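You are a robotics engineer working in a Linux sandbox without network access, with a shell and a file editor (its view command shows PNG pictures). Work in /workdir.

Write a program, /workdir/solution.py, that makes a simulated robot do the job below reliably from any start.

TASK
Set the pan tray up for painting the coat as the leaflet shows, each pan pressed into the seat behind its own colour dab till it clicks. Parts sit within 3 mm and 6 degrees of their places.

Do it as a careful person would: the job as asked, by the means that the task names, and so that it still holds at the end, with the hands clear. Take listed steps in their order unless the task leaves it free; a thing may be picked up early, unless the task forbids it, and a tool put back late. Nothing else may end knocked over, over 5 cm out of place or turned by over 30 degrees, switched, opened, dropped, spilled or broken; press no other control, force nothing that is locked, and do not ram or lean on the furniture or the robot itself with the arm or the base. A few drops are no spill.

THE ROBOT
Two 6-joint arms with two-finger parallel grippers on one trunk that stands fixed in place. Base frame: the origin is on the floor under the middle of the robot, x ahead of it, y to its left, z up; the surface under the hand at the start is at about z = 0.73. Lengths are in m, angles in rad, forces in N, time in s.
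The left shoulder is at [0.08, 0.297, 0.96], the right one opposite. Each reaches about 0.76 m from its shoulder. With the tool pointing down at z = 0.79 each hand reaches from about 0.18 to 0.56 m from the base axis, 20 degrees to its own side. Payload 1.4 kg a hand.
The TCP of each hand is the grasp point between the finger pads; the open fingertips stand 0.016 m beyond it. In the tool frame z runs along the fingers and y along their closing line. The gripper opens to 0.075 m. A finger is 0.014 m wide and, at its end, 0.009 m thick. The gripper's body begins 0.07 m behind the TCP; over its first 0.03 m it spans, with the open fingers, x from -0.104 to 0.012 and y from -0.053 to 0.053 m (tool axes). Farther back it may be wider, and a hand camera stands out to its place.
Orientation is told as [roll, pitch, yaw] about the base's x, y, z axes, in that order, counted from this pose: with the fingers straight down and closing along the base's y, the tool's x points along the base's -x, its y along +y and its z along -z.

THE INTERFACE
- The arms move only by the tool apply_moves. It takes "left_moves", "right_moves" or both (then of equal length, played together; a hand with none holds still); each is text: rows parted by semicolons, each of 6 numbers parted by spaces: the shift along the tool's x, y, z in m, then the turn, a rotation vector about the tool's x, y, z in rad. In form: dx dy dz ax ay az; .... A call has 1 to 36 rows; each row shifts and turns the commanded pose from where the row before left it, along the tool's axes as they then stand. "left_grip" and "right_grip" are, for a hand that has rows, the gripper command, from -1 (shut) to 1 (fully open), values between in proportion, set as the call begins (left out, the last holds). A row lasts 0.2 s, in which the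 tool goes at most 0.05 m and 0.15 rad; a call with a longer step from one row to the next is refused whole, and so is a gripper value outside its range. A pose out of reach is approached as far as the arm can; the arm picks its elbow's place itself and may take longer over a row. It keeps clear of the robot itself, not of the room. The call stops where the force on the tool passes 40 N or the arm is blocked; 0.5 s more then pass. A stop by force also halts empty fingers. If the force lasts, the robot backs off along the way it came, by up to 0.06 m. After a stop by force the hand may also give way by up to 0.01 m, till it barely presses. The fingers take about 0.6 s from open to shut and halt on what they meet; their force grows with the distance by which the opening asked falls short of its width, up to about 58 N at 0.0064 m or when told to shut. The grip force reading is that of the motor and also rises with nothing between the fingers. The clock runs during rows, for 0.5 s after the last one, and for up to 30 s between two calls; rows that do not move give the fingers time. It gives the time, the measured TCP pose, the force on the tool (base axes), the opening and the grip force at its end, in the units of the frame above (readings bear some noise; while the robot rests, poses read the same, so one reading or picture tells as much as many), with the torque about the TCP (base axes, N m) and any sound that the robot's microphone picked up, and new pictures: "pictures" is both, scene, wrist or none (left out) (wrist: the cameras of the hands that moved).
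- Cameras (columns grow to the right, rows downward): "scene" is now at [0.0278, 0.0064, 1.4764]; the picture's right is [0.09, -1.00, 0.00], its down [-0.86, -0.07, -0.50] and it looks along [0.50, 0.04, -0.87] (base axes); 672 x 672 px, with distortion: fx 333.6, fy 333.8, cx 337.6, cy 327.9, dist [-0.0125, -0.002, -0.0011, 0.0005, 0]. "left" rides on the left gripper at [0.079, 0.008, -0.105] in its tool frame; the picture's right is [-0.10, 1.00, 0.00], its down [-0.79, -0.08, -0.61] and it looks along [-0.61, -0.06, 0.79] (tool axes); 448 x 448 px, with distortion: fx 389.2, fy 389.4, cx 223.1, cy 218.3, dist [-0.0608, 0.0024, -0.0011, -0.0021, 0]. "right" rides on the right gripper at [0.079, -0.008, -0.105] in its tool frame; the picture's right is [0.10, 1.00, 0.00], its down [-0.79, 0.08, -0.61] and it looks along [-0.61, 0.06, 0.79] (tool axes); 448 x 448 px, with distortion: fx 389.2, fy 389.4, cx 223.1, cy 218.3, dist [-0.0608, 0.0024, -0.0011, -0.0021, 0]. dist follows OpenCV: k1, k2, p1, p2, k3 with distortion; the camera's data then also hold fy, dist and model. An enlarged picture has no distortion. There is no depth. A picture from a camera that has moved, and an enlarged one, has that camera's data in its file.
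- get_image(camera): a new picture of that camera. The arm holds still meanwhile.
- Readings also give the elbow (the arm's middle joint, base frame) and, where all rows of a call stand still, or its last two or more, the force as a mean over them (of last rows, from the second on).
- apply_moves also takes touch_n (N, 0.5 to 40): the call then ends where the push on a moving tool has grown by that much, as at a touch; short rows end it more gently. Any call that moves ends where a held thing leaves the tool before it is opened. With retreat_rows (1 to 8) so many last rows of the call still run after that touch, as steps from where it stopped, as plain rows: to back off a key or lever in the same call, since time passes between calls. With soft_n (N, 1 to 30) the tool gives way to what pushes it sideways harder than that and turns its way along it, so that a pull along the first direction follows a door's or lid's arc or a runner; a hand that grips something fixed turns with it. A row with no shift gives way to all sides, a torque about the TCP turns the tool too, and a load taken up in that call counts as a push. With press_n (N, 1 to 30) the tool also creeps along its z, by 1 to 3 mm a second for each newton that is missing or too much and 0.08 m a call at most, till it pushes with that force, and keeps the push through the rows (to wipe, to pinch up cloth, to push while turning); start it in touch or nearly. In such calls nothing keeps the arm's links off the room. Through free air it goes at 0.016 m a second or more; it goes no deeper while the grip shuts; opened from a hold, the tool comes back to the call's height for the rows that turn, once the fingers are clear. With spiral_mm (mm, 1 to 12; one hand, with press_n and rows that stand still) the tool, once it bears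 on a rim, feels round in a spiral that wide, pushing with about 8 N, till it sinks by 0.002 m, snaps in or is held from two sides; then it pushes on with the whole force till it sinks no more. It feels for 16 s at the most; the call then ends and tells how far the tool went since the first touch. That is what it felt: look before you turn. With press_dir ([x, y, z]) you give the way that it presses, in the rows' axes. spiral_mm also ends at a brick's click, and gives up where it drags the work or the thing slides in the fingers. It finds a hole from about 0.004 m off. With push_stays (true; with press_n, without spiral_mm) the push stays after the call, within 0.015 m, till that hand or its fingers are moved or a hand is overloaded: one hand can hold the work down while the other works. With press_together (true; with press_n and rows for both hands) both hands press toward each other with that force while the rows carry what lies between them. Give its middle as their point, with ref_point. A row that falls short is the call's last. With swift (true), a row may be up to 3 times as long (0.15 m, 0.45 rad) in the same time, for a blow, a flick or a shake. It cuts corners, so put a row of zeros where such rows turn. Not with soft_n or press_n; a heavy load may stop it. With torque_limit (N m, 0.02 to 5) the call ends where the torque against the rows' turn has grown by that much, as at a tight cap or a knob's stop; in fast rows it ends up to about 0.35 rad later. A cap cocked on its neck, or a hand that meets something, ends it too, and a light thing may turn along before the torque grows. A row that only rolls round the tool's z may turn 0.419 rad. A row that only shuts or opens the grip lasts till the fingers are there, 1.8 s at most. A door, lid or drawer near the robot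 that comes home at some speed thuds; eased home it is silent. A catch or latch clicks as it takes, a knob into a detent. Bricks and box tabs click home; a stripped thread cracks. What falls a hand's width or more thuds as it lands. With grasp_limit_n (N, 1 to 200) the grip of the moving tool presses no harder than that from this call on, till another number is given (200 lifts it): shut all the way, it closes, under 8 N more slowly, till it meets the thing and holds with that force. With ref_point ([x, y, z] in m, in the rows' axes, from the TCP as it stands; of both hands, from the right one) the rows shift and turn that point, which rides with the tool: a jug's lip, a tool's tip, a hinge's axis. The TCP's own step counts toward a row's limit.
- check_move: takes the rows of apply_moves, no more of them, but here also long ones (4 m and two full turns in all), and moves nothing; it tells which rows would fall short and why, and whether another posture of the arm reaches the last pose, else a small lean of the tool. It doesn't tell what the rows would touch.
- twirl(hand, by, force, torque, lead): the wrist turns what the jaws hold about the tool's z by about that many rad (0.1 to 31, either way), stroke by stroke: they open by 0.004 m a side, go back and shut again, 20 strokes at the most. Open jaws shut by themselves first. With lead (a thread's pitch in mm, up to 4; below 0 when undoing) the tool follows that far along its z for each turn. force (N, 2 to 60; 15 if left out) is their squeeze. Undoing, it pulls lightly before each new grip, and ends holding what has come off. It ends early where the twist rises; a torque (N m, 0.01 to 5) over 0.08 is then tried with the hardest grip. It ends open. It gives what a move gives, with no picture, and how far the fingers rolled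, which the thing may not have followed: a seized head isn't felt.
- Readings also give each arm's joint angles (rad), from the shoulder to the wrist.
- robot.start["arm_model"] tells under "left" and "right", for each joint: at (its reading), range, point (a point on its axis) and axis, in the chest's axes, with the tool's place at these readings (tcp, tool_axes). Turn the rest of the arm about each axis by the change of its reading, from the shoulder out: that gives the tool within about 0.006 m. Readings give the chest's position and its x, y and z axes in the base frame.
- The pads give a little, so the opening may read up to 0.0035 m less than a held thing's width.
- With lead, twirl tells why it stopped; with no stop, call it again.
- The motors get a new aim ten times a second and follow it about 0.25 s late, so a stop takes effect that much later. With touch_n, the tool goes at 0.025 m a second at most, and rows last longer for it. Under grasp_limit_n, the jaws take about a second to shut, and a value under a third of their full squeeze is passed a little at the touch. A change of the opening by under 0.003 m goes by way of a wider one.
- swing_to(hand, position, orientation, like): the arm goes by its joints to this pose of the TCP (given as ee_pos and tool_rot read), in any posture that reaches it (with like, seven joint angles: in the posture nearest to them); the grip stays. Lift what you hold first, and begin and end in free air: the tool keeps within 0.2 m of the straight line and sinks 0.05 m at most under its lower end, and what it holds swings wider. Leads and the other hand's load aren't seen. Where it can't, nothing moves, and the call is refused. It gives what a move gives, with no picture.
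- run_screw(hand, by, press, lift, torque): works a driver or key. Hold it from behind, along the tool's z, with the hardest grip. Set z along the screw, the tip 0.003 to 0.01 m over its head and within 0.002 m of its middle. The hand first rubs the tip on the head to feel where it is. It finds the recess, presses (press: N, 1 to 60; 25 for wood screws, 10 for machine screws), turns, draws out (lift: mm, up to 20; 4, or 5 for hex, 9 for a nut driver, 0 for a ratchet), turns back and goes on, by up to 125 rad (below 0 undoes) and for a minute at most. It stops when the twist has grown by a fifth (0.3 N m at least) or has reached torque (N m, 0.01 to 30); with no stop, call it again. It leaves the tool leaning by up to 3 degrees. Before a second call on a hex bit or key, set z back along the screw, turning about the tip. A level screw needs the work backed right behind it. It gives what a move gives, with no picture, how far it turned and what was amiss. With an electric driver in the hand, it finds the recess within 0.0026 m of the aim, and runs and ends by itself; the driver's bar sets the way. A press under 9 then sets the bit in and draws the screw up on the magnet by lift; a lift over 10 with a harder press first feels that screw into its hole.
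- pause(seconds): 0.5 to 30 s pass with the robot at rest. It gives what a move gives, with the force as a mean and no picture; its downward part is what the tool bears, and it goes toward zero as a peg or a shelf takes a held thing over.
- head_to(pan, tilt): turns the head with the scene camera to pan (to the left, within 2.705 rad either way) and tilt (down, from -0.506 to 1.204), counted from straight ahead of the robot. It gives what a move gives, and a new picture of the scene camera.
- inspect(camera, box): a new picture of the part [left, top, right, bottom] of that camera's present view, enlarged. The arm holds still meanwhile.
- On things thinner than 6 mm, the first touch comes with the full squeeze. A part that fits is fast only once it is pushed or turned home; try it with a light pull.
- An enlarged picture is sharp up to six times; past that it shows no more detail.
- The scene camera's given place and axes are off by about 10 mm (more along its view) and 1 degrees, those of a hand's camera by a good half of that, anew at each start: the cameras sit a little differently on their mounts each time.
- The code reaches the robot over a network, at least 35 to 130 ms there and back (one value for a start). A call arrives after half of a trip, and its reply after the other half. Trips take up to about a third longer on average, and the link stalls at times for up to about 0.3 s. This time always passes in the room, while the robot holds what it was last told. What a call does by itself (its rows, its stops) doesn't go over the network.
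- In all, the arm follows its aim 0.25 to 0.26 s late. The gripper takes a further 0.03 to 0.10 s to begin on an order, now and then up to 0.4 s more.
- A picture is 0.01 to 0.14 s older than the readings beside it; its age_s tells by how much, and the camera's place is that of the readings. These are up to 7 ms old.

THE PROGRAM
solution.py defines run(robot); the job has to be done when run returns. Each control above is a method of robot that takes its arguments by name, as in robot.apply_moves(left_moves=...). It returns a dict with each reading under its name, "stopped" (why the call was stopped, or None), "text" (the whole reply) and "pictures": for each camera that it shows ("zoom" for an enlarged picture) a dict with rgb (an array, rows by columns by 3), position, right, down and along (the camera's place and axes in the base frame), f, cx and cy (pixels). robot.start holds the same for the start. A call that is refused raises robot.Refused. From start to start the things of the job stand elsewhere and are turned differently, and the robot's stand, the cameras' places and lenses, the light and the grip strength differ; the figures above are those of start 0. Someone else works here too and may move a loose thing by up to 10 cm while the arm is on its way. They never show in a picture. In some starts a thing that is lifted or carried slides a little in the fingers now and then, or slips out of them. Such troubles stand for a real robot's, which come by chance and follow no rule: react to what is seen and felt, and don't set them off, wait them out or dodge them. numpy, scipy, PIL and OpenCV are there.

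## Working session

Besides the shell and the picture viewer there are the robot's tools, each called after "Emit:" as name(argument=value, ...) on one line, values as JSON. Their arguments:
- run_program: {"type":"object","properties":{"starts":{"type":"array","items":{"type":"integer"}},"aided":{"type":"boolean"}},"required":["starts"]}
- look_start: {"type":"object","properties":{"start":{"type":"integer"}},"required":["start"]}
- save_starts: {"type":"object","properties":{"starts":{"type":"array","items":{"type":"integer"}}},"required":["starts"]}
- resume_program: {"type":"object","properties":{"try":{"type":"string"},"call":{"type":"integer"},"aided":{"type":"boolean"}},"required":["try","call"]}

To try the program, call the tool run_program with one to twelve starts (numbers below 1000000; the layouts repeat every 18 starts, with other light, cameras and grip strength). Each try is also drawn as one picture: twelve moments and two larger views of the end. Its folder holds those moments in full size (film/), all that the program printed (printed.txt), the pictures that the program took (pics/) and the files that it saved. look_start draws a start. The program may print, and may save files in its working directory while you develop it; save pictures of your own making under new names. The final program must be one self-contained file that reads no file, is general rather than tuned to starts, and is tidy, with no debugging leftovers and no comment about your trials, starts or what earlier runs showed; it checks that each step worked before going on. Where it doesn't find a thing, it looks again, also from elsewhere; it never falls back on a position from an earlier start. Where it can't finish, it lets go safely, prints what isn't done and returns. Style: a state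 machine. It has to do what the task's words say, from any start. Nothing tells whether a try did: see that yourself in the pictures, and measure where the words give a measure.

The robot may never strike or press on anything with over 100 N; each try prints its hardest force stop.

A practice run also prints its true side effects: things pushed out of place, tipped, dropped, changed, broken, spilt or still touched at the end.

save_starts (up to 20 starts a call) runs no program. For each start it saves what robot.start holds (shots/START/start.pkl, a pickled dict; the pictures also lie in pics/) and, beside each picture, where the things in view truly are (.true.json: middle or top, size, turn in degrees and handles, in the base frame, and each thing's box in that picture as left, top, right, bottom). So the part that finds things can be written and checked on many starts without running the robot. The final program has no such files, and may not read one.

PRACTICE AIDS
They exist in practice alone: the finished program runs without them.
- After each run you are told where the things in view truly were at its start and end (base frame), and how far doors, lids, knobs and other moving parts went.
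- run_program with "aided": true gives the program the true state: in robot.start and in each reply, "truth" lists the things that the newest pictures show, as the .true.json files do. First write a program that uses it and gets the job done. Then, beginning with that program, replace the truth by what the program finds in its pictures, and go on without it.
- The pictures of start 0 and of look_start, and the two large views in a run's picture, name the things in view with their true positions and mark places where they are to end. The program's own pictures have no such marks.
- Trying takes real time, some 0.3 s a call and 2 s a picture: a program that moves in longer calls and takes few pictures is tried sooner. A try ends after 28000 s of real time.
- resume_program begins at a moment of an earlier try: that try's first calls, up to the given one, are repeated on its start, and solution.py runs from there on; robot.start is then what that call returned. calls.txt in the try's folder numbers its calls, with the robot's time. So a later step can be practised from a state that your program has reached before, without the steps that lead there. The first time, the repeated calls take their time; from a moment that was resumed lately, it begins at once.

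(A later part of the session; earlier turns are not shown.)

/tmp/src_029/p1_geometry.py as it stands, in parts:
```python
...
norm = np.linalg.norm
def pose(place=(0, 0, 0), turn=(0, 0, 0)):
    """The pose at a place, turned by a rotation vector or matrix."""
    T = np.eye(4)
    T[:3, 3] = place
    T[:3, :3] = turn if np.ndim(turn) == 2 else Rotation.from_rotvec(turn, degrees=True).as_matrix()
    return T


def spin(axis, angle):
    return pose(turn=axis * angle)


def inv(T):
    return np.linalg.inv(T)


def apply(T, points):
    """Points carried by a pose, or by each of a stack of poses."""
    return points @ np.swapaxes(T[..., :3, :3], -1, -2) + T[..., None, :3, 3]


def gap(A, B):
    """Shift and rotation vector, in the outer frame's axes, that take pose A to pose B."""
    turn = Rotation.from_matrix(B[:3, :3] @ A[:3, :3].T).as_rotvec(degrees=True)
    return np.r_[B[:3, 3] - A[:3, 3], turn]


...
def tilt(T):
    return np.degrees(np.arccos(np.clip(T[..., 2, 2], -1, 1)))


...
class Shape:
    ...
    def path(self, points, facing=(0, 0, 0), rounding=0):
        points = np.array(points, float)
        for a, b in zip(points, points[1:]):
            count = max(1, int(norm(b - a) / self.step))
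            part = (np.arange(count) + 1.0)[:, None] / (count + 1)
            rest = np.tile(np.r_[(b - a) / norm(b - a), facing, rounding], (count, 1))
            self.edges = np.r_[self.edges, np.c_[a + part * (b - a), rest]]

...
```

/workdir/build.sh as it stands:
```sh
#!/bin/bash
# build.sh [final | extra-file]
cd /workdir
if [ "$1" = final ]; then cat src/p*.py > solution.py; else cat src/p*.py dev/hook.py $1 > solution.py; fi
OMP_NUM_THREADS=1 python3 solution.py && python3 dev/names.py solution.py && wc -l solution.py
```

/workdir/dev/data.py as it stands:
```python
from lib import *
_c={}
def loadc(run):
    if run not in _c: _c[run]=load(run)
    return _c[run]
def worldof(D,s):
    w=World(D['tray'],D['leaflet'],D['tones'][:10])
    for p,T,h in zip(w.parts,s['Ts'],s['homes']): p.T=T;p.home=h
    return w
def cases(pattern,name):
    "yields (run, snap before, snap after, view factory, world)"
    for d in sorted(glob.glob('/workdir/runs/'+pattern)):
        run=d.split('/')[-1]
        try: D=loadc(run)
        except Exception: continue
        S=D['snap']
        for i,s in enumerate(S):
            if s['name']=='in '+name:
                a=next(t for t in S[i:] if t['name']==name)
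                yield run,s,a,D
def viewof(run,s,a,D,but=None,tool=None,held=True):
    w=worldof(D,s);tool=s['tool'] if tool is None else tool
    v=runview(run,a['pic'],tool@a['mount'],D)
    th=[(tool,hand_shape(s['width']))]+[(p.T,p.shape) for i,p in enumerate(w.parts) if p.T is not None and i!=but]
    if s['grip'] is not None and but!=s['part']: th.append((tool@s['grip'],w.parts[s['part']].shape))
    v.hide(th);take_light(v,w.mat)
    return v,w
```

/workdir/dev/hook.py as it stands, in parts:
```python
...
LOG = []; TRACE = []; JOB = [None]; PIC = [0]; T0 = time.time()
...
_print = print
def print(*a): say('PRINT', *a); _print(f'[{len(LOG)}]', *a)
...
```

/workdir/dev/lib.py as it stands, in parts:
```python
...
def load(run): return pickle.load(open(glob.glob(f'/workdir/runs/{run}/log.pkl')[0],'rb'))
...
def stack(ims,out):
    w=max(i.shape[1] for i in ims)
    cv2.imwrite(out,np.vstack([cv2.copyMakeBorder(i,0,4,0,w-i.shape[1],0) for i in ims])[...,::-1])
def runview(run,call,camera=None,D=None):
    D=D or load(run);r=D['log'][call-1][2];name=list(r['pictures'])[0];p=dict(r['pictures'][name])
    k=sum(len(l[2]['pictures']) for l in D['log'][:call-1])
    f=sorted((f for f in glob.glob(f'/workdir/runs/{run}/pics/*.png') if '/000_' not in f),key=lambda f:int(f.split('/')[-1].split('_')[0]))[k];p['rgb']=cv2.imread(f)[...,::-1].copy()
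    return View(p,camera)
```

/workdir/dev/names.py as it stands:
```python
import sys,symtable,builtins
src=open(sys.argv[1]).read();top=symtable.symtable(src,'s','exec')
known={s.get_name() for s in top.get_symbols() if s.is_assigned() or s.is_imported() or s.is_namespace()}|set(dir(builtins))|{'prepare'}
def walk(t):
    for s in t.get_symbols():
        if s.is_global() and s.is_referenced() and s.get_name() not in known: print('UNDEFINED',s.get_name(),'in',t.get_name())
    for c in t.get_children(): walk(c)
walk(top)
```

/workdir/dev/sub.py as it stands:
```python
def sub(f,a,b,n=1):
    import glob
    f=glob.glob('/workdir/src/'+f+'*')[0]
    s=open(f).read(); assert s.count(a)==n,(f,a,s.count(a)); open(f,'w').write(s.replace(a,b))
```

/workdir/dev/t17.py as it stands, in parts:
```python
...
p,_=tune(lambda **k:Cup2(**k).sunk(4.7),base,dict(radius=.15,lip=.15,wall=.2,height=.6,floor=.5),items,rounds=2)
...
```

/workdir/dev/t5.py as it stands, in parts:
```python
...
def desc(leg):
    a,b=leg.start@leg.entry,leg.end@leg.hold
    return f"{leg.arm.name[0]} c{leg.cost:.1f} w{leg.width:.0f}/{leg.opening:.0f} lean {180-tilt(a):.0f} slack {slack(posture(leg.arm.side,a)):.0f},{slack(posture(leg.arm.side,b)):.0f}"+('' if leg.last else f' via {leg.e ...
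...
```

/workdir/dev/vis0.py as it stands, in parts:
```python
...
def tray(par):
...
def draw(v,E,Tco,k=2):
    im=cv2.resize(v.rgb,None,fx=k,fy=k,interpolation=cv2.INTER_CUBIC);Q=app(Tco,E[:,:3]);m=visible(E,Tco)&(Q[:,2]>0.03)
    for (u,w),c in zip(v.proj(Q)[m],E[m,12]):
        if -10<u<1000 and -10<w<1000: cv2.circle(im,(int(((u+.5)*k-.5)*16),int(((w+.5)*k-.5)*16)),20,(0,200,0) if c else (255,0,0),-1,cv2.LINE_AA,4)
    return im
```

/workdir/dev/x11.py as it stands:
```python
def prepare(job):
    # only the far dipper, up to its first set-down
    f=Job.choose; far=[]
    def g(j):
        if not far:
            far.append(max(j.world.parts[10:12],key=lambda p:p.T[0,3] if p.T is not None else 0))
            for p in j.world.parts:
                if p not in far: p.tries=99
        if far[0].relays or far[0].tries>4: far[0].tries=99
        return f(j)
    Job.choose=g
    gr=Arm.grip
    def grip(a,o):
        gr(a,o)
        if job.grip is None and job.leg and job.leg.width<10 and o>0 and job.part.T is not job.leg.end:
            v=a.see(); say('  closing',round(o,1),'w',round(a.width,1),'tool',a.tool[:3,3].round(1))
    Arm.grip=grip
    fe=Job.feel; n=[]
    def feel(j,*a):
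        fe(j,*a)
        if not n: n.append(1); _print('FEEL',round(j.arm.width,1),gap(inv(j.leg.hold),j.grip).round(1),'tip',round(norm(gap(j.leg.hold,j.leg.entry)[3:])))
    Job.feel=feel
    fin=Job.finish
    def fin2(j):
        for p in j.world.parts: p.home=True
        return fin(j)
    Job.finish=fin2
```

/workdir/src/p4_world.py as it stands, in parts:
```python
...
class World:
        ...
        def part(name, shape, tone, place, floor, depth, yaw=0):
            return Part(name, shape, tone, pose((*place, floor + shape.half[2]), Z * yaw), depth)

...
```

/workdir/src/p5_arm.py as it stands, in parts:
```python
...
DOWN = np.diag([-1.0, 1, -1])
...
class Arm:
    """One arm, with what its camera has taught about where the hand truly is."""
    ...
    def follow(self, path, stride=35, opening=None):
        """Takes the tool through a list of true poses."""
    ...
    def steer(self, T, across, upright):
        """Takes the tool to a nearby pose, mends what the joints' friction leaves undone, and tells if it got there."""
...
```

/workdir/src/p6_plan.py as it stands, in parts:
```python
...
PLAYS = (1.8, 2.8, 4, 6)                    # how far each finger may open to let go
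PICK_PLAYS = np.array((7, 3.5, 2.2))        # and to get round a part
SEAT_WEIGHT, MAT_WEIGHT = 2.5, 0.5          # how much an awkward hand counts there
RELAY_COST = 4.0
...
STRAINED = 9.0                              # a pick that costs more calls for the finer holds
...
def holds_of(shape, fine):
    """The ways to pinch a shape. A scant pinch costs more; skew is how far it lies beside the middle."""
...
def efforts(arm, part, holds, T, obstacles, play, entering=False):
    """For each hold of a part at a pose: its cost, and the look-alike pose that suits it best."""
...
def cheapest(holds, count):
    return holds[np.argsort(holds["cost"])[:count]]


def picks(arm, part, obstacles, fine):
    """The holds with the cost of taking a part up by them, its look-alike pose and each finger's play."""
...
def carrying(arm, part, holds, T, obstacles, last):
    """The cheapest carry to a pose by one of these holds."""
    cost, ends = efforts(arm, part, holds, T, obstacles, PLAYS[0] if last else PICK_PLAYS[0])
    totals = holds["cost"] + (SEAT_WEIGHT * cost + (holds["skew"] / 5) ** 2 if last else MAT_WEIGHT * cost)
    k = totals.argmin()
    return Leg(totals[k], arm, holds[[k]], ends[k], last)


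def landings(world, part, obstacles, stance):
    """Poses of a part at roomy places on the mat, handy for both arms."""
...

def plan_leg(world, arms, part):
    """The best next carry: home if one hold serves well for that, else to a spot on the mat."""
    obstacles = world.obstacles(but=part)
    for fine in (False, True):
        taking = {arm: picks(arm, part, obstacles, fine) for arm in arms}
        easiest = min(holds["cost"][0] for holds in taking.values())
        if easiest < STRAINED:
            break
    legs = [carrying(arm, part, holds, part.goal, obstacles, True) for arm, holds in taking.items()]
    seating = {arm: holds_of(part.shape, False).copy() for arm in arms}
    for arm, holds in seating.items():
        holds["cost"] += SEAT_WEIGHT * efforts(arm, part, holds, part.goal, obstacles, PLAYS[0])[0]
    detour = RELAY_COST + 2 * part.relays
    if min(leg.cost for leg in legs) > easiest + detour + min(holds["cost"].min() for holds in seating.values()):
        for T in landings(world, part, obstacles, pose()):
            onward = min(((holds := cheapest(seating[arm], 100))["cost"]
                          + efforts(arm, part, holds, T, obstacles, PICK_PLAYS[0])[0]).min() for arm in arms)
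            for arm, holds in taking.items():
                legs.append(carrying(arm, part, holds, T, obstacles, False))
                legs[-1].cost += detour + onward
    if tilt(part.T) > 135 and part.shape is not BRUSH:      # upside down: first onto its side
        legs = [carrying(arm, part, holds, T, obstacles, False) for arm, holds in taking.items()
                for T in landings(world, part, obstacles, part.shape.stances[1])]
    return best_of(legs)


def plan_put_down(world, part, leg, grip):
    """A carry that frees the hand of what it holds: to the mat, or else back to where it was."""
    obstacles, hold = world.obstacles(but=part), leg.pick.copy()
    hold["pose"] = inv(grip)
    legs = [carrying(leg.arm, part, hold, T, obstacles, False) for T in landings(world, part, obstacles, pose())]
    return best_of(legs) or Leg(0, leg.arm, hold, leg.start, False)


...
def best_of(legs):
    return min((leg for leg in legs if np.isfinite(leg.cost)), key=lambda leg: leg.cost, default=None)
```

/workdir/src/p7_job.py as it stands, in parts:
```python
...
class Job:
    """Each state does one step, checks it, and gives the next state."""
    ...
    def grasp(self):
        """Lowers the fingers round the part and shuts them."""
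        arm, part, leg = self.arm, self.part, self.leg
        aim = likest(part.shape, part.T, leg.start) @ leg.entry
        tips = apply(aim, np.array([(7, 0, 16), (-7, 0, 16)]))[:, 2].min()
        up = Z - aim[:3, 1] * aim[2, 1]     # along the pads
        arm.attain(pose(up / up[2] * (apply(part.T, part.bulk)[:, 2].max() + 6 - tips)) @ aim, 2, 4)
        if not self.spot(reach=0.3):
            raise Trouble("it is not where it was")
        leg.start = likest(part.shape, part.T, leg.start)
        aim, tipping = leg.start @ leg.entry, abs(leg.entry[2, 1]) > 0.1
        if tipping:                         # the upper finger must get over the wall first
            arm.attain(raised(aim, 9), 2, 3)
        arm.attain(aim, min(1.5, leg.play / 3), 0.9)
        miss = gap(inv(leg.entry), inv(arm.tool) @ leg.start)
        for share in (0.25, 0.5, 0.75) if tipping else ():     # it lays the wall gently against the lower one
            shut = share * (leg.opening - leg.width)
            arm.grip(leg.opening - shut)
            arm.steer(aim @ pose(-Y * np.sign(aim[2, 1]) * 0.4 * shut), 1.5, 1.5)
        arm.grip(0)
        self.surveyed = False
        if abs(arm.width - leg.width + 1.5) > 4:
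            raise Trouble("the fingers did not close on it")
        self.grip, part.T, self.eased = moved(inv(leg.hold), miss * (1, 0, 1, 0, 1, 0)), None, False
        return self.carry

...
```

```bash
cd /workdir; python3 - <<'EOF'
import sys; sys.path.insert(0,'/workdir/dev')
from data import *
rows=[]
for run in ('040_start5','040_start113','040_start149'):
    D=load(run); print(run); ims=[]
    for i,(n,a,r) in enumerate(D['log']):
        if i<12 or n!='apply_moves': continue
        t=[(np.array(x['centre'])*1000,x.get('tilt')) for x in r.get('truth',[]) if 'dipper' in x['name'] and x['centre'][0]>.6]
        if r['right_ee_pos'][0]>.65:
            print(i+1,a.get('right_grip') and round((a['right_grip']+1)*37.5),np.array(r['right_ee_pos'])*1000,round(r['right_width']*1000,1),r['right_finger_force'],t if r['pictures'] else '',r.get('heard') or '')
            if r['pictures']: ims.append(draw(runview(run,i+1,None,D),[],k=1.2,crop=(224,170,130)))
    ims=ims[-5:]
    rows.append(np.hstack(ims))
stack(rows,'/tmp/a.jpg')
EOF
```

```text
040_start5
14 26 [ 743.  -248.7  802.3] 26.2 0.0  
15 None [ 743.2 -250.   802.9] 26.2 0.0 [(array([ 767., -236.,  745.]), 0)] 
16 None [ 737.3 -248.5  774.4] 26.2 0.0  
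17 None [ 735.2 -249.6  767.1] 26.2 0.1  
18 None [ 735.3 -249.5  767.3] 26.2 0.2 [(array([ 767., -236.,  745.]), 0)] 
19 None [ 750.6 -247.5  763.5] 26.2 0.0  
20 None [ 748.7 -246.3  750.2] 26.2 0.1  
21 None [ 749.  -247.6  750.6] 26.2 0.2  
22 None [ 749.7 -246.8  750.3] 26.2 0.0  
23 None [ 749.9 -247.2  750.3] 26.2 0.1  
24 None [ 749.8 -246.6  750.5] 26.2 0.1  
25 None [ 750.4 -247.   751.9] 26.2 0.0  
26 21 [ 750.3 -246.6  752. ] 20.9 0.1  
27 None [ 750.3 -246.6  752. ] 20.9 0.0 [(array([ 767., -236.,  745.]), 0)] 
28 None [ 749.1 -246.8  750.3] 20.9 0.1  
29 15 [ 750.7 -246.5  753.1] 15.3 0.1  
30 None [ 750.6 -246.6  752.9] 15.3 0.1 [(array([ 767., -238.,  745.]), 0)] 
31 None [ 749.9 -247.4  750.8] 15.3 0.2  
32 None [ 749.  -247.2  750.4] 15.3 0.3  
33 None [ 747.9 -247.   749.9] 15.3 0.4  
34 9 [ 747.4 -247.5  749.8] 8.3 0.1  
35 None [ 747.4 -247.5  749.7] 8.3 0.0 [(array([ 832., -222.,  745.]), 0)] 
36 None [ 744.1 -249.   745.9] 8.3 0.1  
37 None [ 745.1 -247.9  747.8] 8.3 0.1  
38 0 [ 744.6 -248.4  746.6] 0.1 35.6  
39 None [ 742.2 -246.3  753.7] 0.1 35.1  
40 None [ 742.1 -246.3  753.4] 0.1 34.5 [(array([ 832., -222.,  745.]), 0)] 
41 None [ 741.4 -246.8  782.9] 0.1 34.8  
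040_start113
14 24 [ 745.6 -246.6  805.9] 24.0 0.2  
15 None [ 745.6 -246.6  805.9] 24.0 0.1 [(array([ 767., -237.,  745.]), 0)] 
16 None [ 737.3 -250.5  775. ] 24.0 0.0  
17 None [ 735.2 -251.7  771.1] 24.0 0.1  
18 None [ 734.7 -251.7  769.7] 24.0 0.1 [(array([ 767., -237.,  745.]), 0)] 
19 None [ 746.5 -248.9  760.5] 24.0 0.0  
20 None [ 747.8 -248.4  761.3] 24.0 0.2  
21 None [ 750.4 -247.1  763.7] 24.0 0.0  
22 None [ 748.7 -246.9  753.2] 24.0 0.1  
23 19 [ 748.7 -246.6  753.2] 18.2 0.0  
24 None [ 748.7 -246.6  753.2] 18.2 0.1 [(array([ 767., -237.,  745.]), 0)] 
25 14 [ 749.5 -247.   753.8] 13.2 0.2  
26 None [ 749.5 -247.   753.8] 13.2 0.0 [(array([ 767., -237.,  745.]), 0)] 
27 None [ 749.6 -247.9  754.3] 13.2 0.1  
28 None [ 749.2 -246.7  752.9] 13.2 0.4  
29 None [ 748.6 -247.8  752.7] 13.2 0.4  
30 None [ 747.4 -248.1  751.4] 13.2 0.2  
31 8 [ 743.4 -248.5  745.7] 8.6 0.1  
32 None [ 743.4 -248.6  745.7] 8.6 0.0 [(array([ 810., -215.,  745.]), 0)] 
33 None [ 742.9 -249.5  745.8] 8.6 0.1  
34 None [ 744.3 -249.2  747.4] 8.6 0.0  
35 None [ 745.  -249.2  747.5] 8.6 0.0  
36 None [ 745.2 -248.4  747.9] 8.6 0.0  
37 None [ 745.2 -248.8  747.6] 8.6 0.1  
38 None [ 744.4 -249.1  747.2] 8.6 0.1  
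39 None [ 744.4 -249.5  748.3] 8.6 0.0  
40 0 [ 745.5 -249.4  749.8] 0.2 39.6  
41 None [ 746.  -248.7  762.9] 0.2 38.8  
42 None [ 746.  -248.7  762.9] 0.2 39.0 [(array([ 810., -215.,  745.]), 0)] 
43 None [ 744.8 -248.   794.8] 0.2 39.2  
040_start149
14 24 [ 747.6 -247.5  807.7] 23.3 0.0  
15 None [ 747.6 -247.5  807.7] 23.3 0.0 [(array([ 767., -236.,  745.]), 0)] 
16 None [ 738.2 -250.9  779.2] 23.3 0.0  
17 None [ 732.4 -254.8  769.3] 23.3 0.0  
18 None [ 732.3 -254.8  769.1] 23.3 0.1 [(array([ 767., -236.,  745.]), 0)] 
19 None [ 745.2 -251.   765.6] 23.3 0.0  
20 None [ 746.6 -249.9  765.2] 23.3 0.2  
21 None [ 746.5 -248.7  754.7] 23.3 0.0  
22 None [ 746.5 -248.7  753.9] 23.3 0.1  
23 None [ 746.6 -248.7  753.9] 23.3 0.1  
24 None [ 746.5 -248.7  753.9] 23.3 0.1  
25 None [ 746.5 -248.7  754. ] 23.3 0.1  
26 None [ 746.5 -247.6  753.7] 23.3 0.1  
27 None [ 745.8 -248.1  753. ] 23.3 0.1  
28 None [ 745.3 -250.5  752.6] 23.3 0.1  
29 None [ 747.1 -247.7  756.4] 23.3 0.1  
30 19 [ 747.2 -247.8  756.4] 18.5 0.2  
31 None [ 747.2 -247.8  756.5] 18.5 0.0 [(array([ 767., -236.,  745.]), 0)] 
32 None [ 746.7 -248.3  755.9] 18.5 0.1  
33 None [ 745.9 -249.1  755. ] 18.5 0.1  
34 14 [ 746.3 -248.7  756. ] 13.3 0.1  
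35 None [ 746.3 -248.7  756. ] 13.3 0.1 [(array([ 766., -237.,  745.]), 0)] 
36 None [ 746.3 -249.   755.9] 13.3 0.1  
37 None [ 745.8 -249.1  755.7] 13.4 0.3  
38 None [ 745.7 -247.5  754.6] 13.4 0.2  
39 None [ 746.  -249.8  755.4] 13.3 0.1  
40 None [ 745.5 -250.4  755.4] 13.4 0.3  
41 None [ 745.5 -250.1  755.2] 13.4 0.9  
42 None [ 745.7 -250.1  754.9] 13.4 0.4  
43 8 [ 746.5 -250.2  756.2] 8.9 1.5  
44 None [ 746.4 -250.2  756.2] 8.8 1.0 [(array([ 766., -238.,  747.]), 8)] 
45 None [ 745.8 -251.7  755.4] 8.8 1.5  
46 None [ 745.3 -250.1  755.5] 8.8 0.9  
47 None [ 743.3 -251.8  752.2] 8.7 0.0  
48 0 [ 739.4 -251.6  748.3] 3.3 50.9  
49 None [ 738.5 -251.4  753.1] 3.5 50.8  
50 None [ 738.5 -251.4  753.1] 3.5 50.5 [(array([ 759., -240.,  757.]), 45)] 
```

View /tmp/a.jpg

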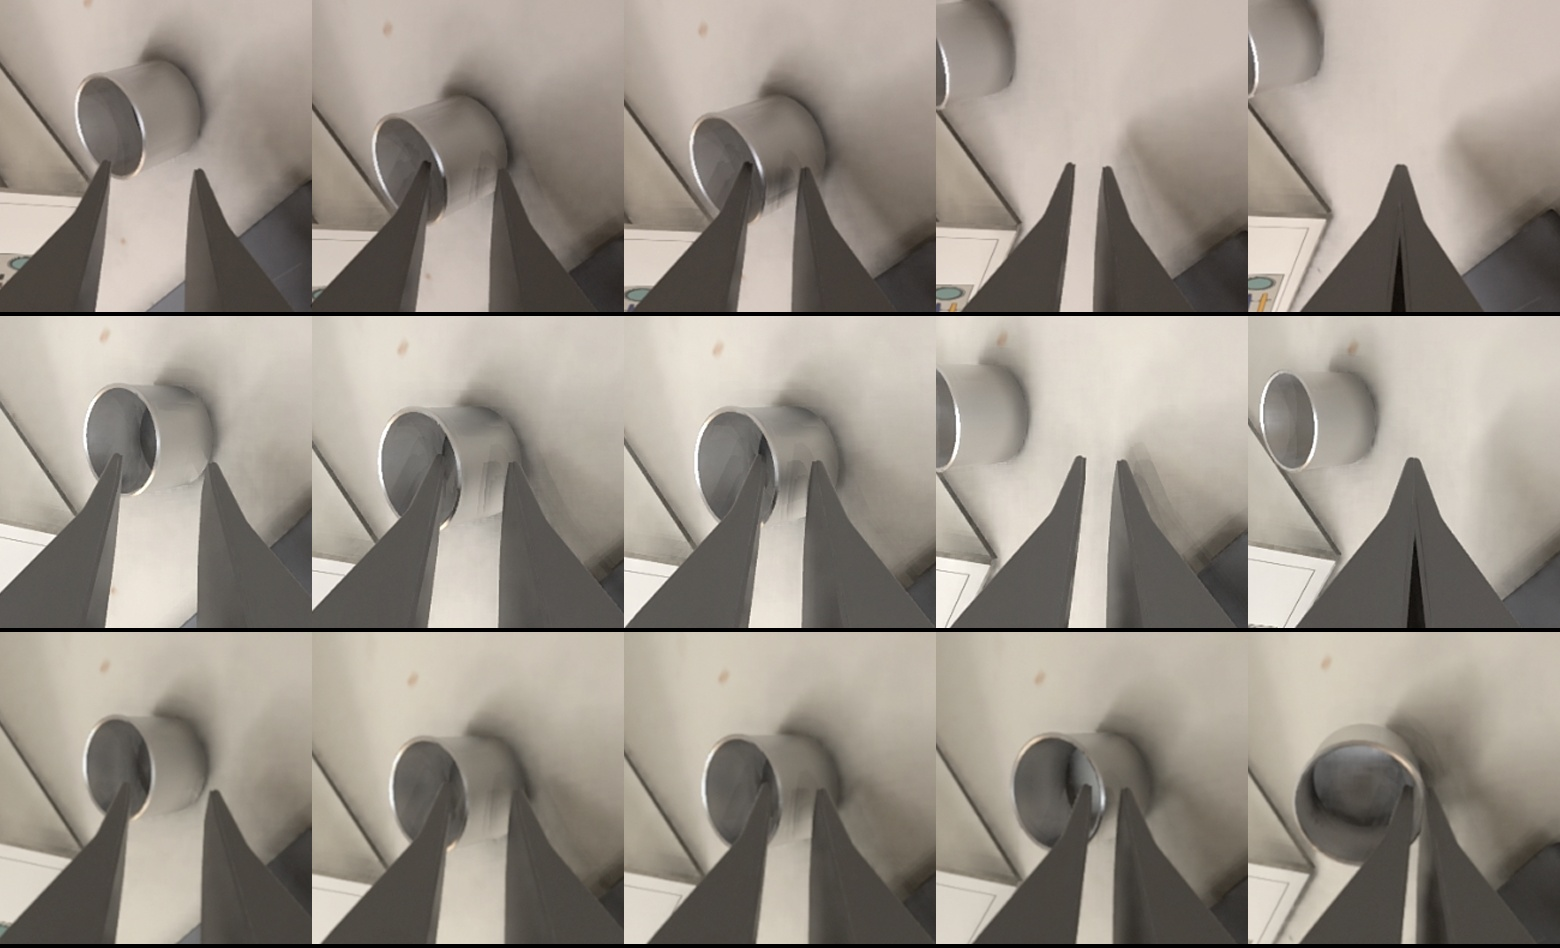

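```bash
cd /workdir; python3 - <<'EOF'
import sys,re; sys.path.insert(0,'/workdir/dev')
from data import *
for run in '022_start1 022_start10 022_start17 022_start5 023_start19 023_start23 023_start41 023_start5 023_start59 028_start109 028_start113 029_start127 029_start131 036_start145 039_start149'.split():
    D=load(run)
    S=[s for s in D['snap'] if s['name']=='in feel' and s['leg']['width']<5]
    s=S[0]; a=next((t for t in D['snap'] if t['name']=='feel' and t['call']>=s['call']))
    k=max(i for i in range(s['call']) if D['log'][i][1].get('right_grip')==-1)
    def T(r): return pose(1000*np.array(r['right_ee_pos']),Rotation.from_euler('xyz',r['right_tool_rot']).as_matrix()@DOWN)
    A,B=T(D['log'][k-1][2]),T(D['log'][k][2])
    sg=np.sign(A[2,1]); d=A[:3,:3].T@(B[:3,3]-A[:3,3]); d[1]*=sg
    leg=s['leg']; H=leg['hold']; tip=norm(gap(H,leg['entry'])[3:])
    depth=2*(abs(apply(H,np.array([[0,0,16.]]))[0,2]-(15 if abs(H[1,3])<20 else 9)))/2
    print(run,'tip %.0f'%tip,'depth %.0f'%depth,'push(x,upper,z)',d.round(1),'miss',gap(inv(H),s['grip'])[:3].round(1),'final',gap(inv(H),a['grip'])[:3].round(1) if a['width']>1 else 'LOST', 'last moves',[ (T(D['log'][j][2])[:3,3]-T(D['log'][j-1][2])[:3,3]).round(0)[[0,2]] for j in (k-2,k-1)])
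EOF
```

```text
022_start1 tip 35 depth 12 push(x,upper,z) [-0.  -0.4  1.3] miss [-0.1  0.   0.5] final [0.2 0.4 5.4] last moves [array([ -3., -10.]), array([-0., -1.])]
022_start10 tip 35 depth 12 push(x,upper,z) [-0.  -1.7  1.4] miss [0.2 0.  0.2] final [ 0.5 -0.9  1.3] last moves [array([ 2., -1.]), array([ 0., -1.])]Traceback (most recent call last):
  File "<stdin>", line 13, in <module>
  File "<stdin>", line 8, in T
KeyError: 'right_ee_pos'
```

```bash
cd /workdir; cat > dev/t83.py <<'EOF'
from data import *
for run in sys.argv[1:] or '022_start1 022_start10 022_start17 022_start5 023_start19 023_start23 023_start41 023_start5 023_start59 028_start109 028_start113 029_start127 029_start131 036_start145 039_start149'.split():
    D=load(run)
    S=[s for s in D['snap'] if s['name']=='in feel' and s['leg']['width']<5]
    s=S[0]; a=next((t for t in D['snap'] if t['name']=='feel' and t['call']>=s['call']))
    k=max(i for i in range(s['call']) if D['log'][i][1].get('right_grip')==-1)
    def T(i):
        while 'right_ee_pos' not in D['log'][i][2]: i-=1
        r=D['log'][i][2]
        return pose(1000*np.array(r['right_ee_pos']),Rotation.from_euler('xyz',r['right_tool_rot']).as_matrix()@DOWN)
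    A,B=T(k-1),T(k)
    sg=np.sign(A[2,1]); d=A[:3,:3].T@(B[:3,3]-A[:3,3]); d[1]*=sg
    leg=s['leg']; H=leg['hold']; tip=norm(gap(H,leg['entry'])[3:])
    depth=abs(apply(H,np.array([[0,0,16.]]))[0,2]-(15 if abs(H[1,3])<20 else 9))
    m=gap(inv(leg['entry']),inv(s['tool']))
    print(run,'tip %.0f'%tip,'depth %.0f'%depth,'op %.0f'%leg['opening'],'push(x,upper,z)',d.round(1),'miss',gap(inv(H),s['grip'])[:3].round(1),'final',gap(inv(H),a['grip'])[:3].round(1) if a['width']>1 else 'LOST', 'last',*[ (T(j)[:3,3]-T(j-1)[:3,3]).round(0)[[0,2]] for j in (k-2,k-1)])
EOF
cd dev; python3 t83.py
```

```text
022_start1 tip 35 depth 12 op 24 push(x,upper,z) [-0.  -0.4  1.3] miss [-0.1  0.   0.5] final [0.2 0.4 5.4] last [ -3. -10.] [-0. -1.]
022_start10 tip 35 depth 12 op 24 push(x,upper,z) [-0.  -1.7  1.4] miss [0.2 0.  0.2] final [ 0.5 -0.9  1.3] last [ 2. -1.] [ 0. -1.]
022_start17 tip 25 depth 7 op 20 push(x,upper,z) [-0.8  2.4  0.7] miss [0.2 0.  0.9] final [0.  0.5 2.1] last [0. 0.] [  1. -12.]
022_start5 tip 45 depth 12 op 26 push(x,upper,z) [ 0.8 -1.6  1.7] miss [-0.9  0.   1. ] final LOST last [4. 5.] [-2. -2.]
023_start19 tip 40 depth 12 op 26 push(x,upper,z) [-0.  -0.5 -0.2] miss [ 0.2  0.  -0.9] final [-0.5  0.9  6.2] last [ 0. -1.] [2. 1.]
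023_start23 tip 45 depth 12 op 26 push(x,upper,z) [0.2 0.1 0.6] miss [-0.3  0.   0.2] final [ 0.7 -0.2  8.4] last [0. 0.] [ 0. -0.]
023_start41 tip 45 depth 12 op 26 push(x,upper,z) [ 0.6  1.1 -0. ] miss [-0.8  0.   0.6] final [ 0.3 -0.4  7.1] last [ 0. -9.] [ 1. -0.]
023_start5 tip 45 depth 12 op 26 push(x,upper,z) [0.1 0.6 0.1] miss [ 0.1  0.  -0.1] final [-0.3 -0.3  4.8] last [6. 8.] [ -1. -11.]
023_start59 tip 45 depth 12 op 26 push(x,upper,z) [-1.8 -2.2  1. ] miss [-1.7  0.   0.7] final [-0.7 -0.8  1.7] last [-1.  0.] [-1. -1.]
028_start109 tip 40 depth 12 op 26 push(x,upper,z) [ 0.7  2.  -1. ] miss [0.1 0.  0.3] final [0.3 0.4 7.7] last [-3. -7.] [3. 5.]
028_start113 tip 45 depth 12 op 26 push(x,upper,z) [0.8 0.3 0.2] miss [0.7 0.  0.1] final [1.7 0.8 5.6] last [0. 1.] [0. 1.]
029_start127 tip 40 depth 12 op 26 push(x,upper,z) [-0.2  0.7 -0.5] miss [ 0.3  0.  -0.9] final [0.1 0.8 3.9] last [0. 1.] [1. 1.]
029_start131 tip 45 depth 12 op 26 push(x,upper,z) [ 0.6  2.3 -0.5] miss [-0.3  0.  -0.5] final [0.3 0.4 5.3] last [0. 0.] [1. 1.]
036_start145 tip 40 depth 12 op 26 push(x,upper,z) [-0.3  0.9  0.2] miss [-0.   0.   0.7] final [0.9 0.9 5.2] last [1. 0.] [ -2. -10.]
039_start149 tip 50 depth 12 op 28 push(x,upper,z) [ 0.8  3.  -0.1] miss [0.2 0.  1.2] final LOST last [ 0. -4.] [-0. -9.]
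```

```bash
cd /workdir/dev; python3 - <<'EOF'
from sub import sub
sub('p7','''        for share in (0.25, 0.5, 0.75) if tipping else ():     # it lays the wall gently against the lower one
            shut = share * (leg.opening - leg.width)
            arm.grip(leg.opening - shut)
            arm.steer(aim @ pose(-Y * np.sign(aim[2, 1]) * 0.4 * shut), 1.5, 1.5)
''','''        if tipping:                         # and draws it over a little: upright, the pads would pin it down
            arm.grip(leg.opening - 2 * leg.play)
            draw = -1.2 * part.shape.half[2] * aim[2, 1] * aim[:3, 1] * (1, 1, 0) / norm(aim[:2, 1])
            arm.follow([pose(draw - Z * norm(draw) / 8) @ aim], 4)
''')
EOF
cd ..; sed -i "s/^    fe=Job.feel; n=\[\]/    def grip2(a,o):\n        if o==0 and job.leg and job.leg.width<10: a.see()\n        grip(a,o)\n    Arm.grip=grip2\n    fe=Job.feel; n=[]/" dev/x11.py; sed -i "s/if far\[0\].relays or/if n or far[0].relays or/" dev/x11.py; ./build.sh dev/x11.py
```

```text
2024 solution.py
```

Emit:
run_program(starts=[149,5,113,23], aided=true)

```text
start 149: the program ran to its end; ended at 124 s after 47 calls; force stops 0; side effects: none; picture: runs/041_start149/film.png
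truly, at the start (base frame, m): steel dipper middle [0.363, -0.085, 0.751], turned -172.0 degrees; mixing dish middle [0.586, -0.115, 0.747], turned -40.0 degrees; blue sable brush middle [0.426, -0.172, 0.751], turned -180.0 degrees; yellow sable brush middle [0.486, -0.172, 0.751], turned -180.0 degrees; olive green pan middle [0.42, 0.385, 0.745], turned -90.0 degrees; ultramarine blue pan middle [0.419, 0.336, 0.745], turned 31.0 degrees; lemon yellow pan middle [0.42, 0.269, 0.745], turned -90.0 degrees; crimson red pan middle [0.495, 0.385, 0.745], turned -90.0 degrees; chestnut orange pan middle [0.495, 0.327, 0.745], turned -90.0 degrees; rose pink pan middle [0.495, 0.269, 0.745], turned -90.0 degrees; white pan middle [0.57, 0.385, 0.745], turned -90.0 degrees; black pan middle [0.585, 0.322, 0.745], turned 147.0 degrees; violet pan middle [0.57, 0.269, 0.745], turned -90.0 degrees; umber brown pan middle [0.657, 0.397, 0.745], turned -26.0 degrees; pan tray work mat middle [0.54, 0.08, 0.742], turned -90.0 degrees; pan tray middle [0.55, 0.08, 0.755], turned -90.0 degrees
truly, at the end (base frame, m): steel dipper middle [0.363, -0.085, 0.751], turned -172.0 degrees; steel dipper middle [0.396, 0.0, 0.753], turned 15.0 degrees; mixing dish middle [0.586, -0.115, 0.747], turned -40.0 degrees; black brush rest middle [0.681, -0.29, 0.746], turned -173.0 degrees; blue sable brush middle [0.426, -0.172, 0.751], turned -180.0 degrees; yellow sable brush middle [0.486, -0.172, 0.751], turned -180.0 degrees; olive green pan middle [0.42, 0.385, 0.745], turned -90.0 degrees; ultramarine blue pan middle [0.419, 0.336, 0.745], turned 31.0 degrees; lemon yellow pan middle [0.42, 0.269, 0.745], turned -90.0 degrees; crimson red pan middle [0.495, 0.385, 0.745],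 turned -90.0 degrees; chestnut orange pan middle [0.495, 0.327, 0.745], turned -90.0 degrees; rose pink pan middle [0.495, 0.269, 0.745], turned -90.0 degrees; white pan middle [0.57, 0.385, 0.745], turned -90.0 degrees; black pan middle [0.585, 0.322, 0.745], turned 147.0 degrees; violet pan middle [0.57, 0.269, 0.745], turned -90.0 degrees; umber brown pan middle [0.657, 0.397, 0.745], turned -26.0 degrees
FEEL 3.2 [ 1.2  0.4  0.5 -0.2  0.4 -0.1] tip 45
real 269 cpu 80 calls 47 catches 0 pops 0

start 5: the program ran to its end; ended at 125 s after 48 calls; force stops 0; side effects: none; picture: runs/041_start5/film.png
truly, at the start (base frame, m): steel dipper middle [0.363, -0.085, 0.751], turned -172.0 degrees; mixing dish middle [0.586, -0.115, 0.747], turned -40.0 degrees; blue sable brush middle [0.426, -0.172, 0.751], turned -180.0 degrees; yellow sable brush middle [0.486, -0.172, 0.751], turned -180.0 degrees; olive green pan middle [0.42, 0.385, 0.745], turned -90.0 degrees; ultramarine blue pan middle [0.419, 0.336, 0.745], turned 31.0 degrees; lemon yellow pan middle [0.42, 0.269, 0.745], turned -90.0 degrees; crimson red pan middle [0.495, 0.385, 0.745], turned -90.0 degrees; chestnut orange pan middle [0.495, 0.327, 0.745], turned -90.0 degrees; rose pink pan middle [0.495, 0.269, 0.745], turned -90.0 degrees; white pan middle [0.57, 0.385, 0.745], turned -90.0 degrees; black pan middle [0.585, 0.322, 0.745], turned 147.0 degrees; violet pan middle [0.57, 0.269, 0.745], turned -90.0 degrees; umber brown pan middle [0.657, 0.397, 0.745], turned -26.0 degrees; pan tray work mat middle [0.54, 0.08, 0.742], turned -90.0 degrees; pan tray middle [0.55, 0.08, 0.755], turned -90.0 degrees
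truly, at the end (base frame, m): steel dipper middle [0.363, -0.085, 0.751], turned -172.0 degrees; steel dipper middle [0.4, -0.037, 0.753], turned 4.0 degrees; mixing dish middle [0.586, -0.115, 0.747], turned -40.0 degrees; black brush rest middle [0.681, -0.29, 0.746], turned -173.0 degrees; blue sable brush middle [0.426, -0.172, 0.751], turned -180.0 degrees; yellow sable brush middle [0.486, -0.172, 0.751], turned -180.0 degrees; olive green pan middle [0.42, 0.385, 0.745], turned -90.0 degrees; ultramarine blue pan middle [0.419, 0.336, 0.745], turned 31.0 degrees; lemon yellow pan middle [0.42, 0.269, 0.745], turned -90.0 degrees; crimson red pan middle [0.495, 0.385, 0.745], turned -90.0 degrees; chestnut orange pan middle [0.495, 0.327, 0.745], turned -90.0 degrees; rose pink pan middle [0.495, 0.269, 0.745], turned -90.0 degrees; white pan middle [0.57, 0.385, 0.745], turned -90.0 degrees; black pan middle [0.585, 0.322, 0.745], turned 147.0 degrees; violet pan middle [0.57, 0.269, 0.745], turned -90.0 degrees; umber brown pan middle [0.657, 0.397, 0.745], turned -26.0 degrees
FEEL 3.4 [ 0.3  0.8 -0.1  0.6  1.6 -0. ] tip 45
real 274 cpu 81 calls 48 catches 0 pops 0

start 113: the program ran to its end; ended at 175 s after 59 calls; force stops 0; side effects: none; picture: runs/041_start113/film.png
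truly, at the start (base frame, m): steel dipper middle [0.363, -0.085, 0.751], turned -172.0 degrees; mixing dish middle [0.586, -0.115, 0.747], turned -40.0 degrees; blue sable brush middle [0.426, -0.172, 0.751], turned 180.0 degrees; yellow sable brush middle [0.486, -0.172, 0.751], turned 180.0 degrees; olive green pan middle [0.42, 0.385, 0.745], turned -90.0 degrees; ultramarine blue pan middle [0.419, 0.336, 0.745], turned 31.0 degrees; lemon yellow pan middle [0.42, 0.269, 0.745], turned -90.0 degrees; crimson red pan middle [0.495, 0.385, 0.745], turned -90.0 degrees; chestnut orange pan middle [0.495, 0.327, 0.745], turned -90.0 degrees; rose pink pan middle [0.495, 0.269, 0.745], turned -90.0 degrees; white pan middle [0.57, 0.385, 0.745], turned -90.0 degrees; black pan middle [0.585, 0.322, 0.745], turned 147.0 degrees; violet pan middle [0.57, 0.269, 0.745], turned -90.0 degrees; umber brown pan middle [0.657, 0.397, 0.745], turned -26.0 degrees; pan tray middle [0.55, 0.08, 0.755], turned -90.0 degrees; pan tray work mat middle [0.54, 0.08, 0.742], turned -90.0 degrees
truly, at the end (base frame, m): steel dipper middle [0.363, -0.085, 0.751], turned -172.0 degrees; steel dipper middle [0.401, -0.021, 0.753], turned -40.0 degrees; mixing dish middle [0.586, -0.115, 0.747], turned -41.0 degrees; black brush rest middle [0.681, -0.29, 0.746], turned -173.0 degrees; blue sable brush middle [0.426, -0.172, 0.751], turned 180.0 degrees; yellow sable brush middle [0.486, -0.172, 0.751], turned 180.0 degrees; olive green pan middle [0.42, 0.385, 0.745], turned -90.0 degrees; ultramarine blue pan middle [0.419, 0.336, 0.745], turned 31.0 degrees; lemon yellow pan middle [0.42, 0.269, 0.745], turned -90.0 degrees; crimson red pan middle [0.495, 0.385, 0.745],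 turned -90.0 degrees; chestnut orange pan middle [0.495, 0.327, 0.745], turned -90.0 degrees; rose pink pan middle [0.495, 0.269, 0.745], turned -90.0 degrees; white pan middle [0.57, 0.385, 0.745], turned -90.0 degrees; black pan middle [0.585, 0.322, 0.745], turned 147.0 degrees; violet pan middle [0.57, 0.269, 0.745], turned -90.0 degrees; umber brown pan middle [0.657, 0.397, 0.745], turned -27.0 degrees
FEEL 3.5 [ 0.2  0.8 -0.1 -0.6 -0.4  0.2] tip 50
real 343 cpu 105 calls 59 catches 0 pops 0

start 23: the program ran to its end; ended at 133 s after 50 calls; force stops 0; side effects: none; picture: runs/041_start23/film.png
truly, at the start (base frame, m): steel dipper middle [0.363, -0.085, 0.751], turned -172.0 degrees; mixing dish middle [0.586, -0.115, 0.747], turned -40.0 degrees; blue sable brush middle [0.426, -0.172, 0.751], turned -180.0 degrees; yellow sable brush middle [0.486, -0.172, 0.751], turned -180.0 degrees; olive green pan middle [0.42, 0.385, 0.745], turned -90.0 degrees; ultramarine blue pan middle [0.419, 0.336, 0.745], turned 31.0 degrees; lemon yellow pan middle [0.42, 0.269, 0.745], turned -90.0 degrees; crimson red pan middle [0.495, 0.385, 0.745], turned -90.0 degrees; chestnut orange pan middle [0.495, 0.327, 0.745], turned -90.0 degrees; rose pink pan middle [0.495, 0.269, 0.745], turned -90.0 degrees; white pan middle [0.57, 0.385, 0.745], turned -90.0 degrees; black pan middle [0.585, 0.322, 0.745], turned 147.0 degrees; violet pan middle [0.57, 0.269, 0.745], turned -90.0 degrees; umber brown pan middle [0.657, 0.397, 0.745], turned -26.0 degrees; pan tray work mat middle [0.54, 0.08, 0.742], turned -90.0 degrees; pan tray middle [0.55, 0.08, 0.755], turned -90.0 degrees
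truly, at the end (base frame, m): steel dipper middle [0.363, -0.085, 0.751], turned -172.0 degrees; steel dipper middle [0.4, 0.005, 0.753], turned 23.0 degrees; mixing dish middle [0.586, -0.115, 0.747], turned -40.0 degrees; black brush rest middle [0.681, -0.29, 0.746], turned -173.0 degrees; blue sable brush middle [0.426, -0.172, 0.751], turned -180.0 degrees; yellow sable brush middle [0.486, -0.172, 0.751], turned -180.0 degrees; olive green pan middle [0.42, 0.385, 0.745], turned -90.0 degrees; ultramarine blue pan middle [0.419, 0.336, 0.745], turned 31.0 degrees; lemon yellow pan middle [0.42, 0.269, 0.745], turned -90.0 degrees; crimson red pan middle [0.495, 0.385, 0.745], turned -90.0 degrees; chestnut orange pan middle [0.495, 0.327, 0.745], turned -90.0 degrees; rose pink pan middle [0.495, 0.269, 0.745], turned -90.0 degrees; white pan middle [0.57, 0.385, 0.745], turned -90.0 degrees; black pan middle [0.585, 0.322, 0.745], turned 147.0 degrees; violet pan middle [0.57, 0.269, 0.745], turned -90.0 degrees; umber brown pan middle [0.657, 0.397, 0.745], turned -26.0 degrees
FEEL 3.3 [-0.6  0.4  2.1 -0.   6.6 -0. ] tip 45
real 279 cpu 81 calls 50 catches 0 pops 0
```

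```bash
cd /workdir/dev; python3 - <<'EOF'
from sub import sub
s=open('/workdir/src/p6_plan.py').read()
a=s.index('def plan_leg('); b=s.index('def plan_put_down(')
new='''def placing(arm, part, poses, obstacles, last):
    """The holds, with the cost of putting a part by them at the handiest of some poses."""
    holds = holds_of(part.shape, False).copy()
    weight, play = (SEAT_WEIGHT, PLAYS[0]) if last else (MAT_WEIGHT, PICK_PLAYS[0])
    holds["cost"] += weight * np.min([efforts(arm, part, holds, T, obstacles, play)[0] for T in poses], axis=0)
    return holds


def relays(part, taking, poses, onward, obstacles):
    """The carries to these poses on the mat, each charged with the best of the onward holds from there."""
    legs = []
    for T in poses:
        later = min((holds["cost"] + efforts(arm, part, holds, T, obstacles, PICK_PLAYS[0])[0]).min()
                    for arm, holds in onward.items())
        for arm, holds in taking.items():
            legs.append(carrying(arm, part, holds, T, obstacles, False))
            legs[-1].cost += RELAY_COST + 2 * part.relays + later
    return legs


def plan_leg(world, arms, part):
    """The best next carry: home if one hold serves well for that, else to a spot on the mat."""
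    obstacles = world.obstacles(but=part)
    for fine in (False, True):
        taking = {arm: picks(arm, part, obstacles, fine) for arm in arms}
        easiest = min(holds["cost"][0] for holds in taking.values())
        if easiest < STRAINED:
            break
    legs = [carrying(arm, part, holds, part.goal, obstacles, True) for arm, holds in taking.items()]
    seating = {arm: cheapest(placing(arm, part, [part.goal], obstacles, True), 100) for arm in arms}
    upright = landings(world, part, obstacles, pose())
    least = easiest + RELAY_COST + 2 * part.relays + min(holds["cost"][0] for holds in seating.values())
    if min(leg.cost for leg in legs) > least:
        legs += relays(part, taking, upright, seating, obstacles)
    if best_of(legs) is None and tilt(part.T) > 45 and upright:     # first onto its side, at a handy spot
        standing = {arm: placing(arm, part, upright, obstacles, False) for arm in arms}
        lying = [T for stance in part.shape.stances if abs(stance[2, 2]) < 0.5
                 for T in landings(world, part, obstacles, stance)]
        legs = relays(part, taking, lying, standing, obstacles)
    return best_of(legs)


'''
open('/workdir/src/p6_plan.py','w').write(s[:a]+new+s[b:])
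EOF
cat > t84.py <<'EOF'
from data import *
from t5 import desc
class FR: pass
D=load('039_start159')
s=[s for s in D['snap'] if s['name']=='survey' and s['call']==377][0]
import pickle
start=pickle.load(open(sorted(glob.glob('/workdir/shots/*/start.pkl'))[0],'rb'))
arms=[Arm('left',start,None),Arm('right',start,None)]
def chain(w,p):
    o=''
    for k in range(5):
        t=time.time();leg=plan_leg(w,arms,p)
        if leg is None: return o+' NONE'
        o+=f' [{desc(leg)} endlean {180-tilt(leg.end@leg.hold):.0f} tilt {tilt(leg.end):.0f} t{time.time()-t:.0f}]';p.T=leg.end;p.relays+=1
        if leg.last: return o
for i,T0,name in [(10,pose((684,-406,749))@spin(Z,y)@spin(Y,90),f'dip side {y}') for y in (0,60,90,180)]+[(10,pose((600,-420,745))@spin(Y,180),'dip upside'),(9,pose((450,330,738+12))@spin(X,90),'pan side'),(9,pose((450,330,738+7))@spin(X,180),'pan upside'),(9,pose((450,330,738+17))@spin(Y,90),'pan end'),(13,pose((450,330,738+4))@spin(X,90),'rest side'),(12,pose((450,330,738+9))@spin(X,180),'dish upside')]:
    w=worldof(D,s); p=w.parts[i]; p.home=False; p.T=T0
    print(name,chain(w,p),flush=True)
EOF
OMP_NUM_THREADS=1 python3 t84.py
```

```text
dip side 0  [r c21.5 w38/52 lean 40 slack 19,49 via [423. 147.] endlean 40 tilt 90 t17] [l c34.0 w38/52 lean 40 slack 27,54 via [422.   7.] endlean 50 tilt 0 t2] [r c19.4 w38/52 lean 40 slack 63,34 endlean 40 tilt 0 t1]
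dip side 60  [r c20.6 w38/52 lean 30 slack 11,29 via [422.   7.] endlean 0 tilt 90 t18] [r c20.0 w38/52 lean 50 slack 30,36 endlean 40 tilt 0 t0]
dip side 90  [r c41.9 w38/45 lean 56 slack 17,27 via [422.   7.] endlean 40 tilt 0 t2] [r c19.4 w38/52 lean 40 slack 63,34 endlean 40 tilt 0 t1]
dip side 180  [r c21.4 w38/52 lean 40 slack 19,59 via [423. 147.] endlean 40 tilt 90 t18] [l c33.9 w38/52 lean 40 slack 44,54 via [422.   7.] endlean 50 tilt 0 t2] [r c19.4 w38/52 lean 40 slack 63,34 endlean 40 tilt 0 t1]
dip upside  [r c26.8 w38/52 lean 50 slack 65,16 via [422.   7.] endlean 42 tilt 90 t21] [r c35.9 w38/52 lean 30 slack 33,52 via [423.  87.] endlean 60 tilt 0 t2] [r c19.4 w38/52 lean 40 slack 67,34 endlean 40 tilt 0 t1]
pan side  [l c30.6 w34/48 lean 40 slack 39,55 via [422. -53.] endlean 50 tilt 0 t2] [r c16.8 w24/38 lean 30 slack 60,16 endlean 30 tilt 0 t0]
pan upside  [l c26.0 w24/38 lean 50 slack 25,24 via [423. 147.] endlean 40 tilt 90 t10] [l c31.0 w24/38 lean 40 slack 43,52 via [422.   7.] endlean 50 tilt 0 t2] [r c16.8 w24/38 lean 30 slack 64,16 endlean 30 tilt 0 t0]
pan end  [l c13.1 w24/38 lean 0 slack 43,30 via [425. 267.] endlean 0 tilt 90 t10] [l c31.0 w24/38 lean 40 slack 43,52 via [422.   7.] endlean 50 tilt 0 t2] [r c16.8 w24/38 lean 30 slack 64,16 endlean 30 tilt 0 t0]
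rest side  [l c25.3 w54/68 lean 50 slack 9,43 via [425. 267.] endlean 40 tilt 0 t2] [l c2.3 w8/22 lean 10 slack 62,25 endlean 10 tilt 0 t0]
dish upside  [l c23.6 w52/66 lean 40 slack 51,35 via [425. 267.] endlean 50 tilt 90 t16] [l c19.4 w52/66 lean 40 slack 32,54 via [422.   7.] endlean 50 tilt 0 t2] [r c4.0 w52/66 lean 0 slack 32,20 endlean 0 tilt 0 t1]
```

```bash
cd /workdir/dev; cat > x12.py <<'EOF'
def prepare(job):
    # lays some parts down wrongly on purpose, forgets them, and lets the program recover
    key=round(job.robot.start['head pan, tilt'][0]*1000) if 'head pan, tilt' in job.robot.start else 0
    f=Job.choose; forced={}
    def g(j):
        w=j.world
        if not forced:
            x=w.tray[0,3]
            if x>520: forced.update({10:[],11:[]})
            elif x>470: forced.update({1:[spin(X,90),spin(X,180)],13:[spin(X,90)]})
            elif x>420: forced.update({0:[spin(X,90)],10:[spin(X,90)],12:[spin(X,90),spin(X,180)]})
            else: forced.update({3:[spin(X,90)],11:[spin(X,90),spin(X,180)]})
            for i,p in enumerate(w.parts):
                if i not in forced: p.tries=99
        return f(j)
    Job.choose=g
    pl=plan_leg
    def plan(world,arms,part):
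        todo=forced.get(world.parts.index(part))
        if not todo: return pl(world,arms,part)
        ob=world.obstacles(but=part)
        return best_of([carrying(a,part,h,T,ob,False) for a in arms for h in [picks(a,part,ob,False)] for T in landings(world,part,ob,todo[0])])
    globals()['plan_leg']=plan
    rel=Job.release
    def release(j):
        r=rel(j); todo=forced.get(j.world.parts.index(j.part))
        if todo:
            todo.pop(0); j.part.relays=0
            if not todo: j.part.T=None; j.part.tries+=1; _print('laid',j.part.name,len(LOG))
        return r
    Job.release=release
    fin=Job.finish
    def fin2(j):
        for p in j.world.parts:
            if p.tries==99: p.home=True
        return fin(j)
    Job.finish=fin2
EOF
cd ..; ./build.sh dev/x12.py
```

```text
2046 solution.py
```

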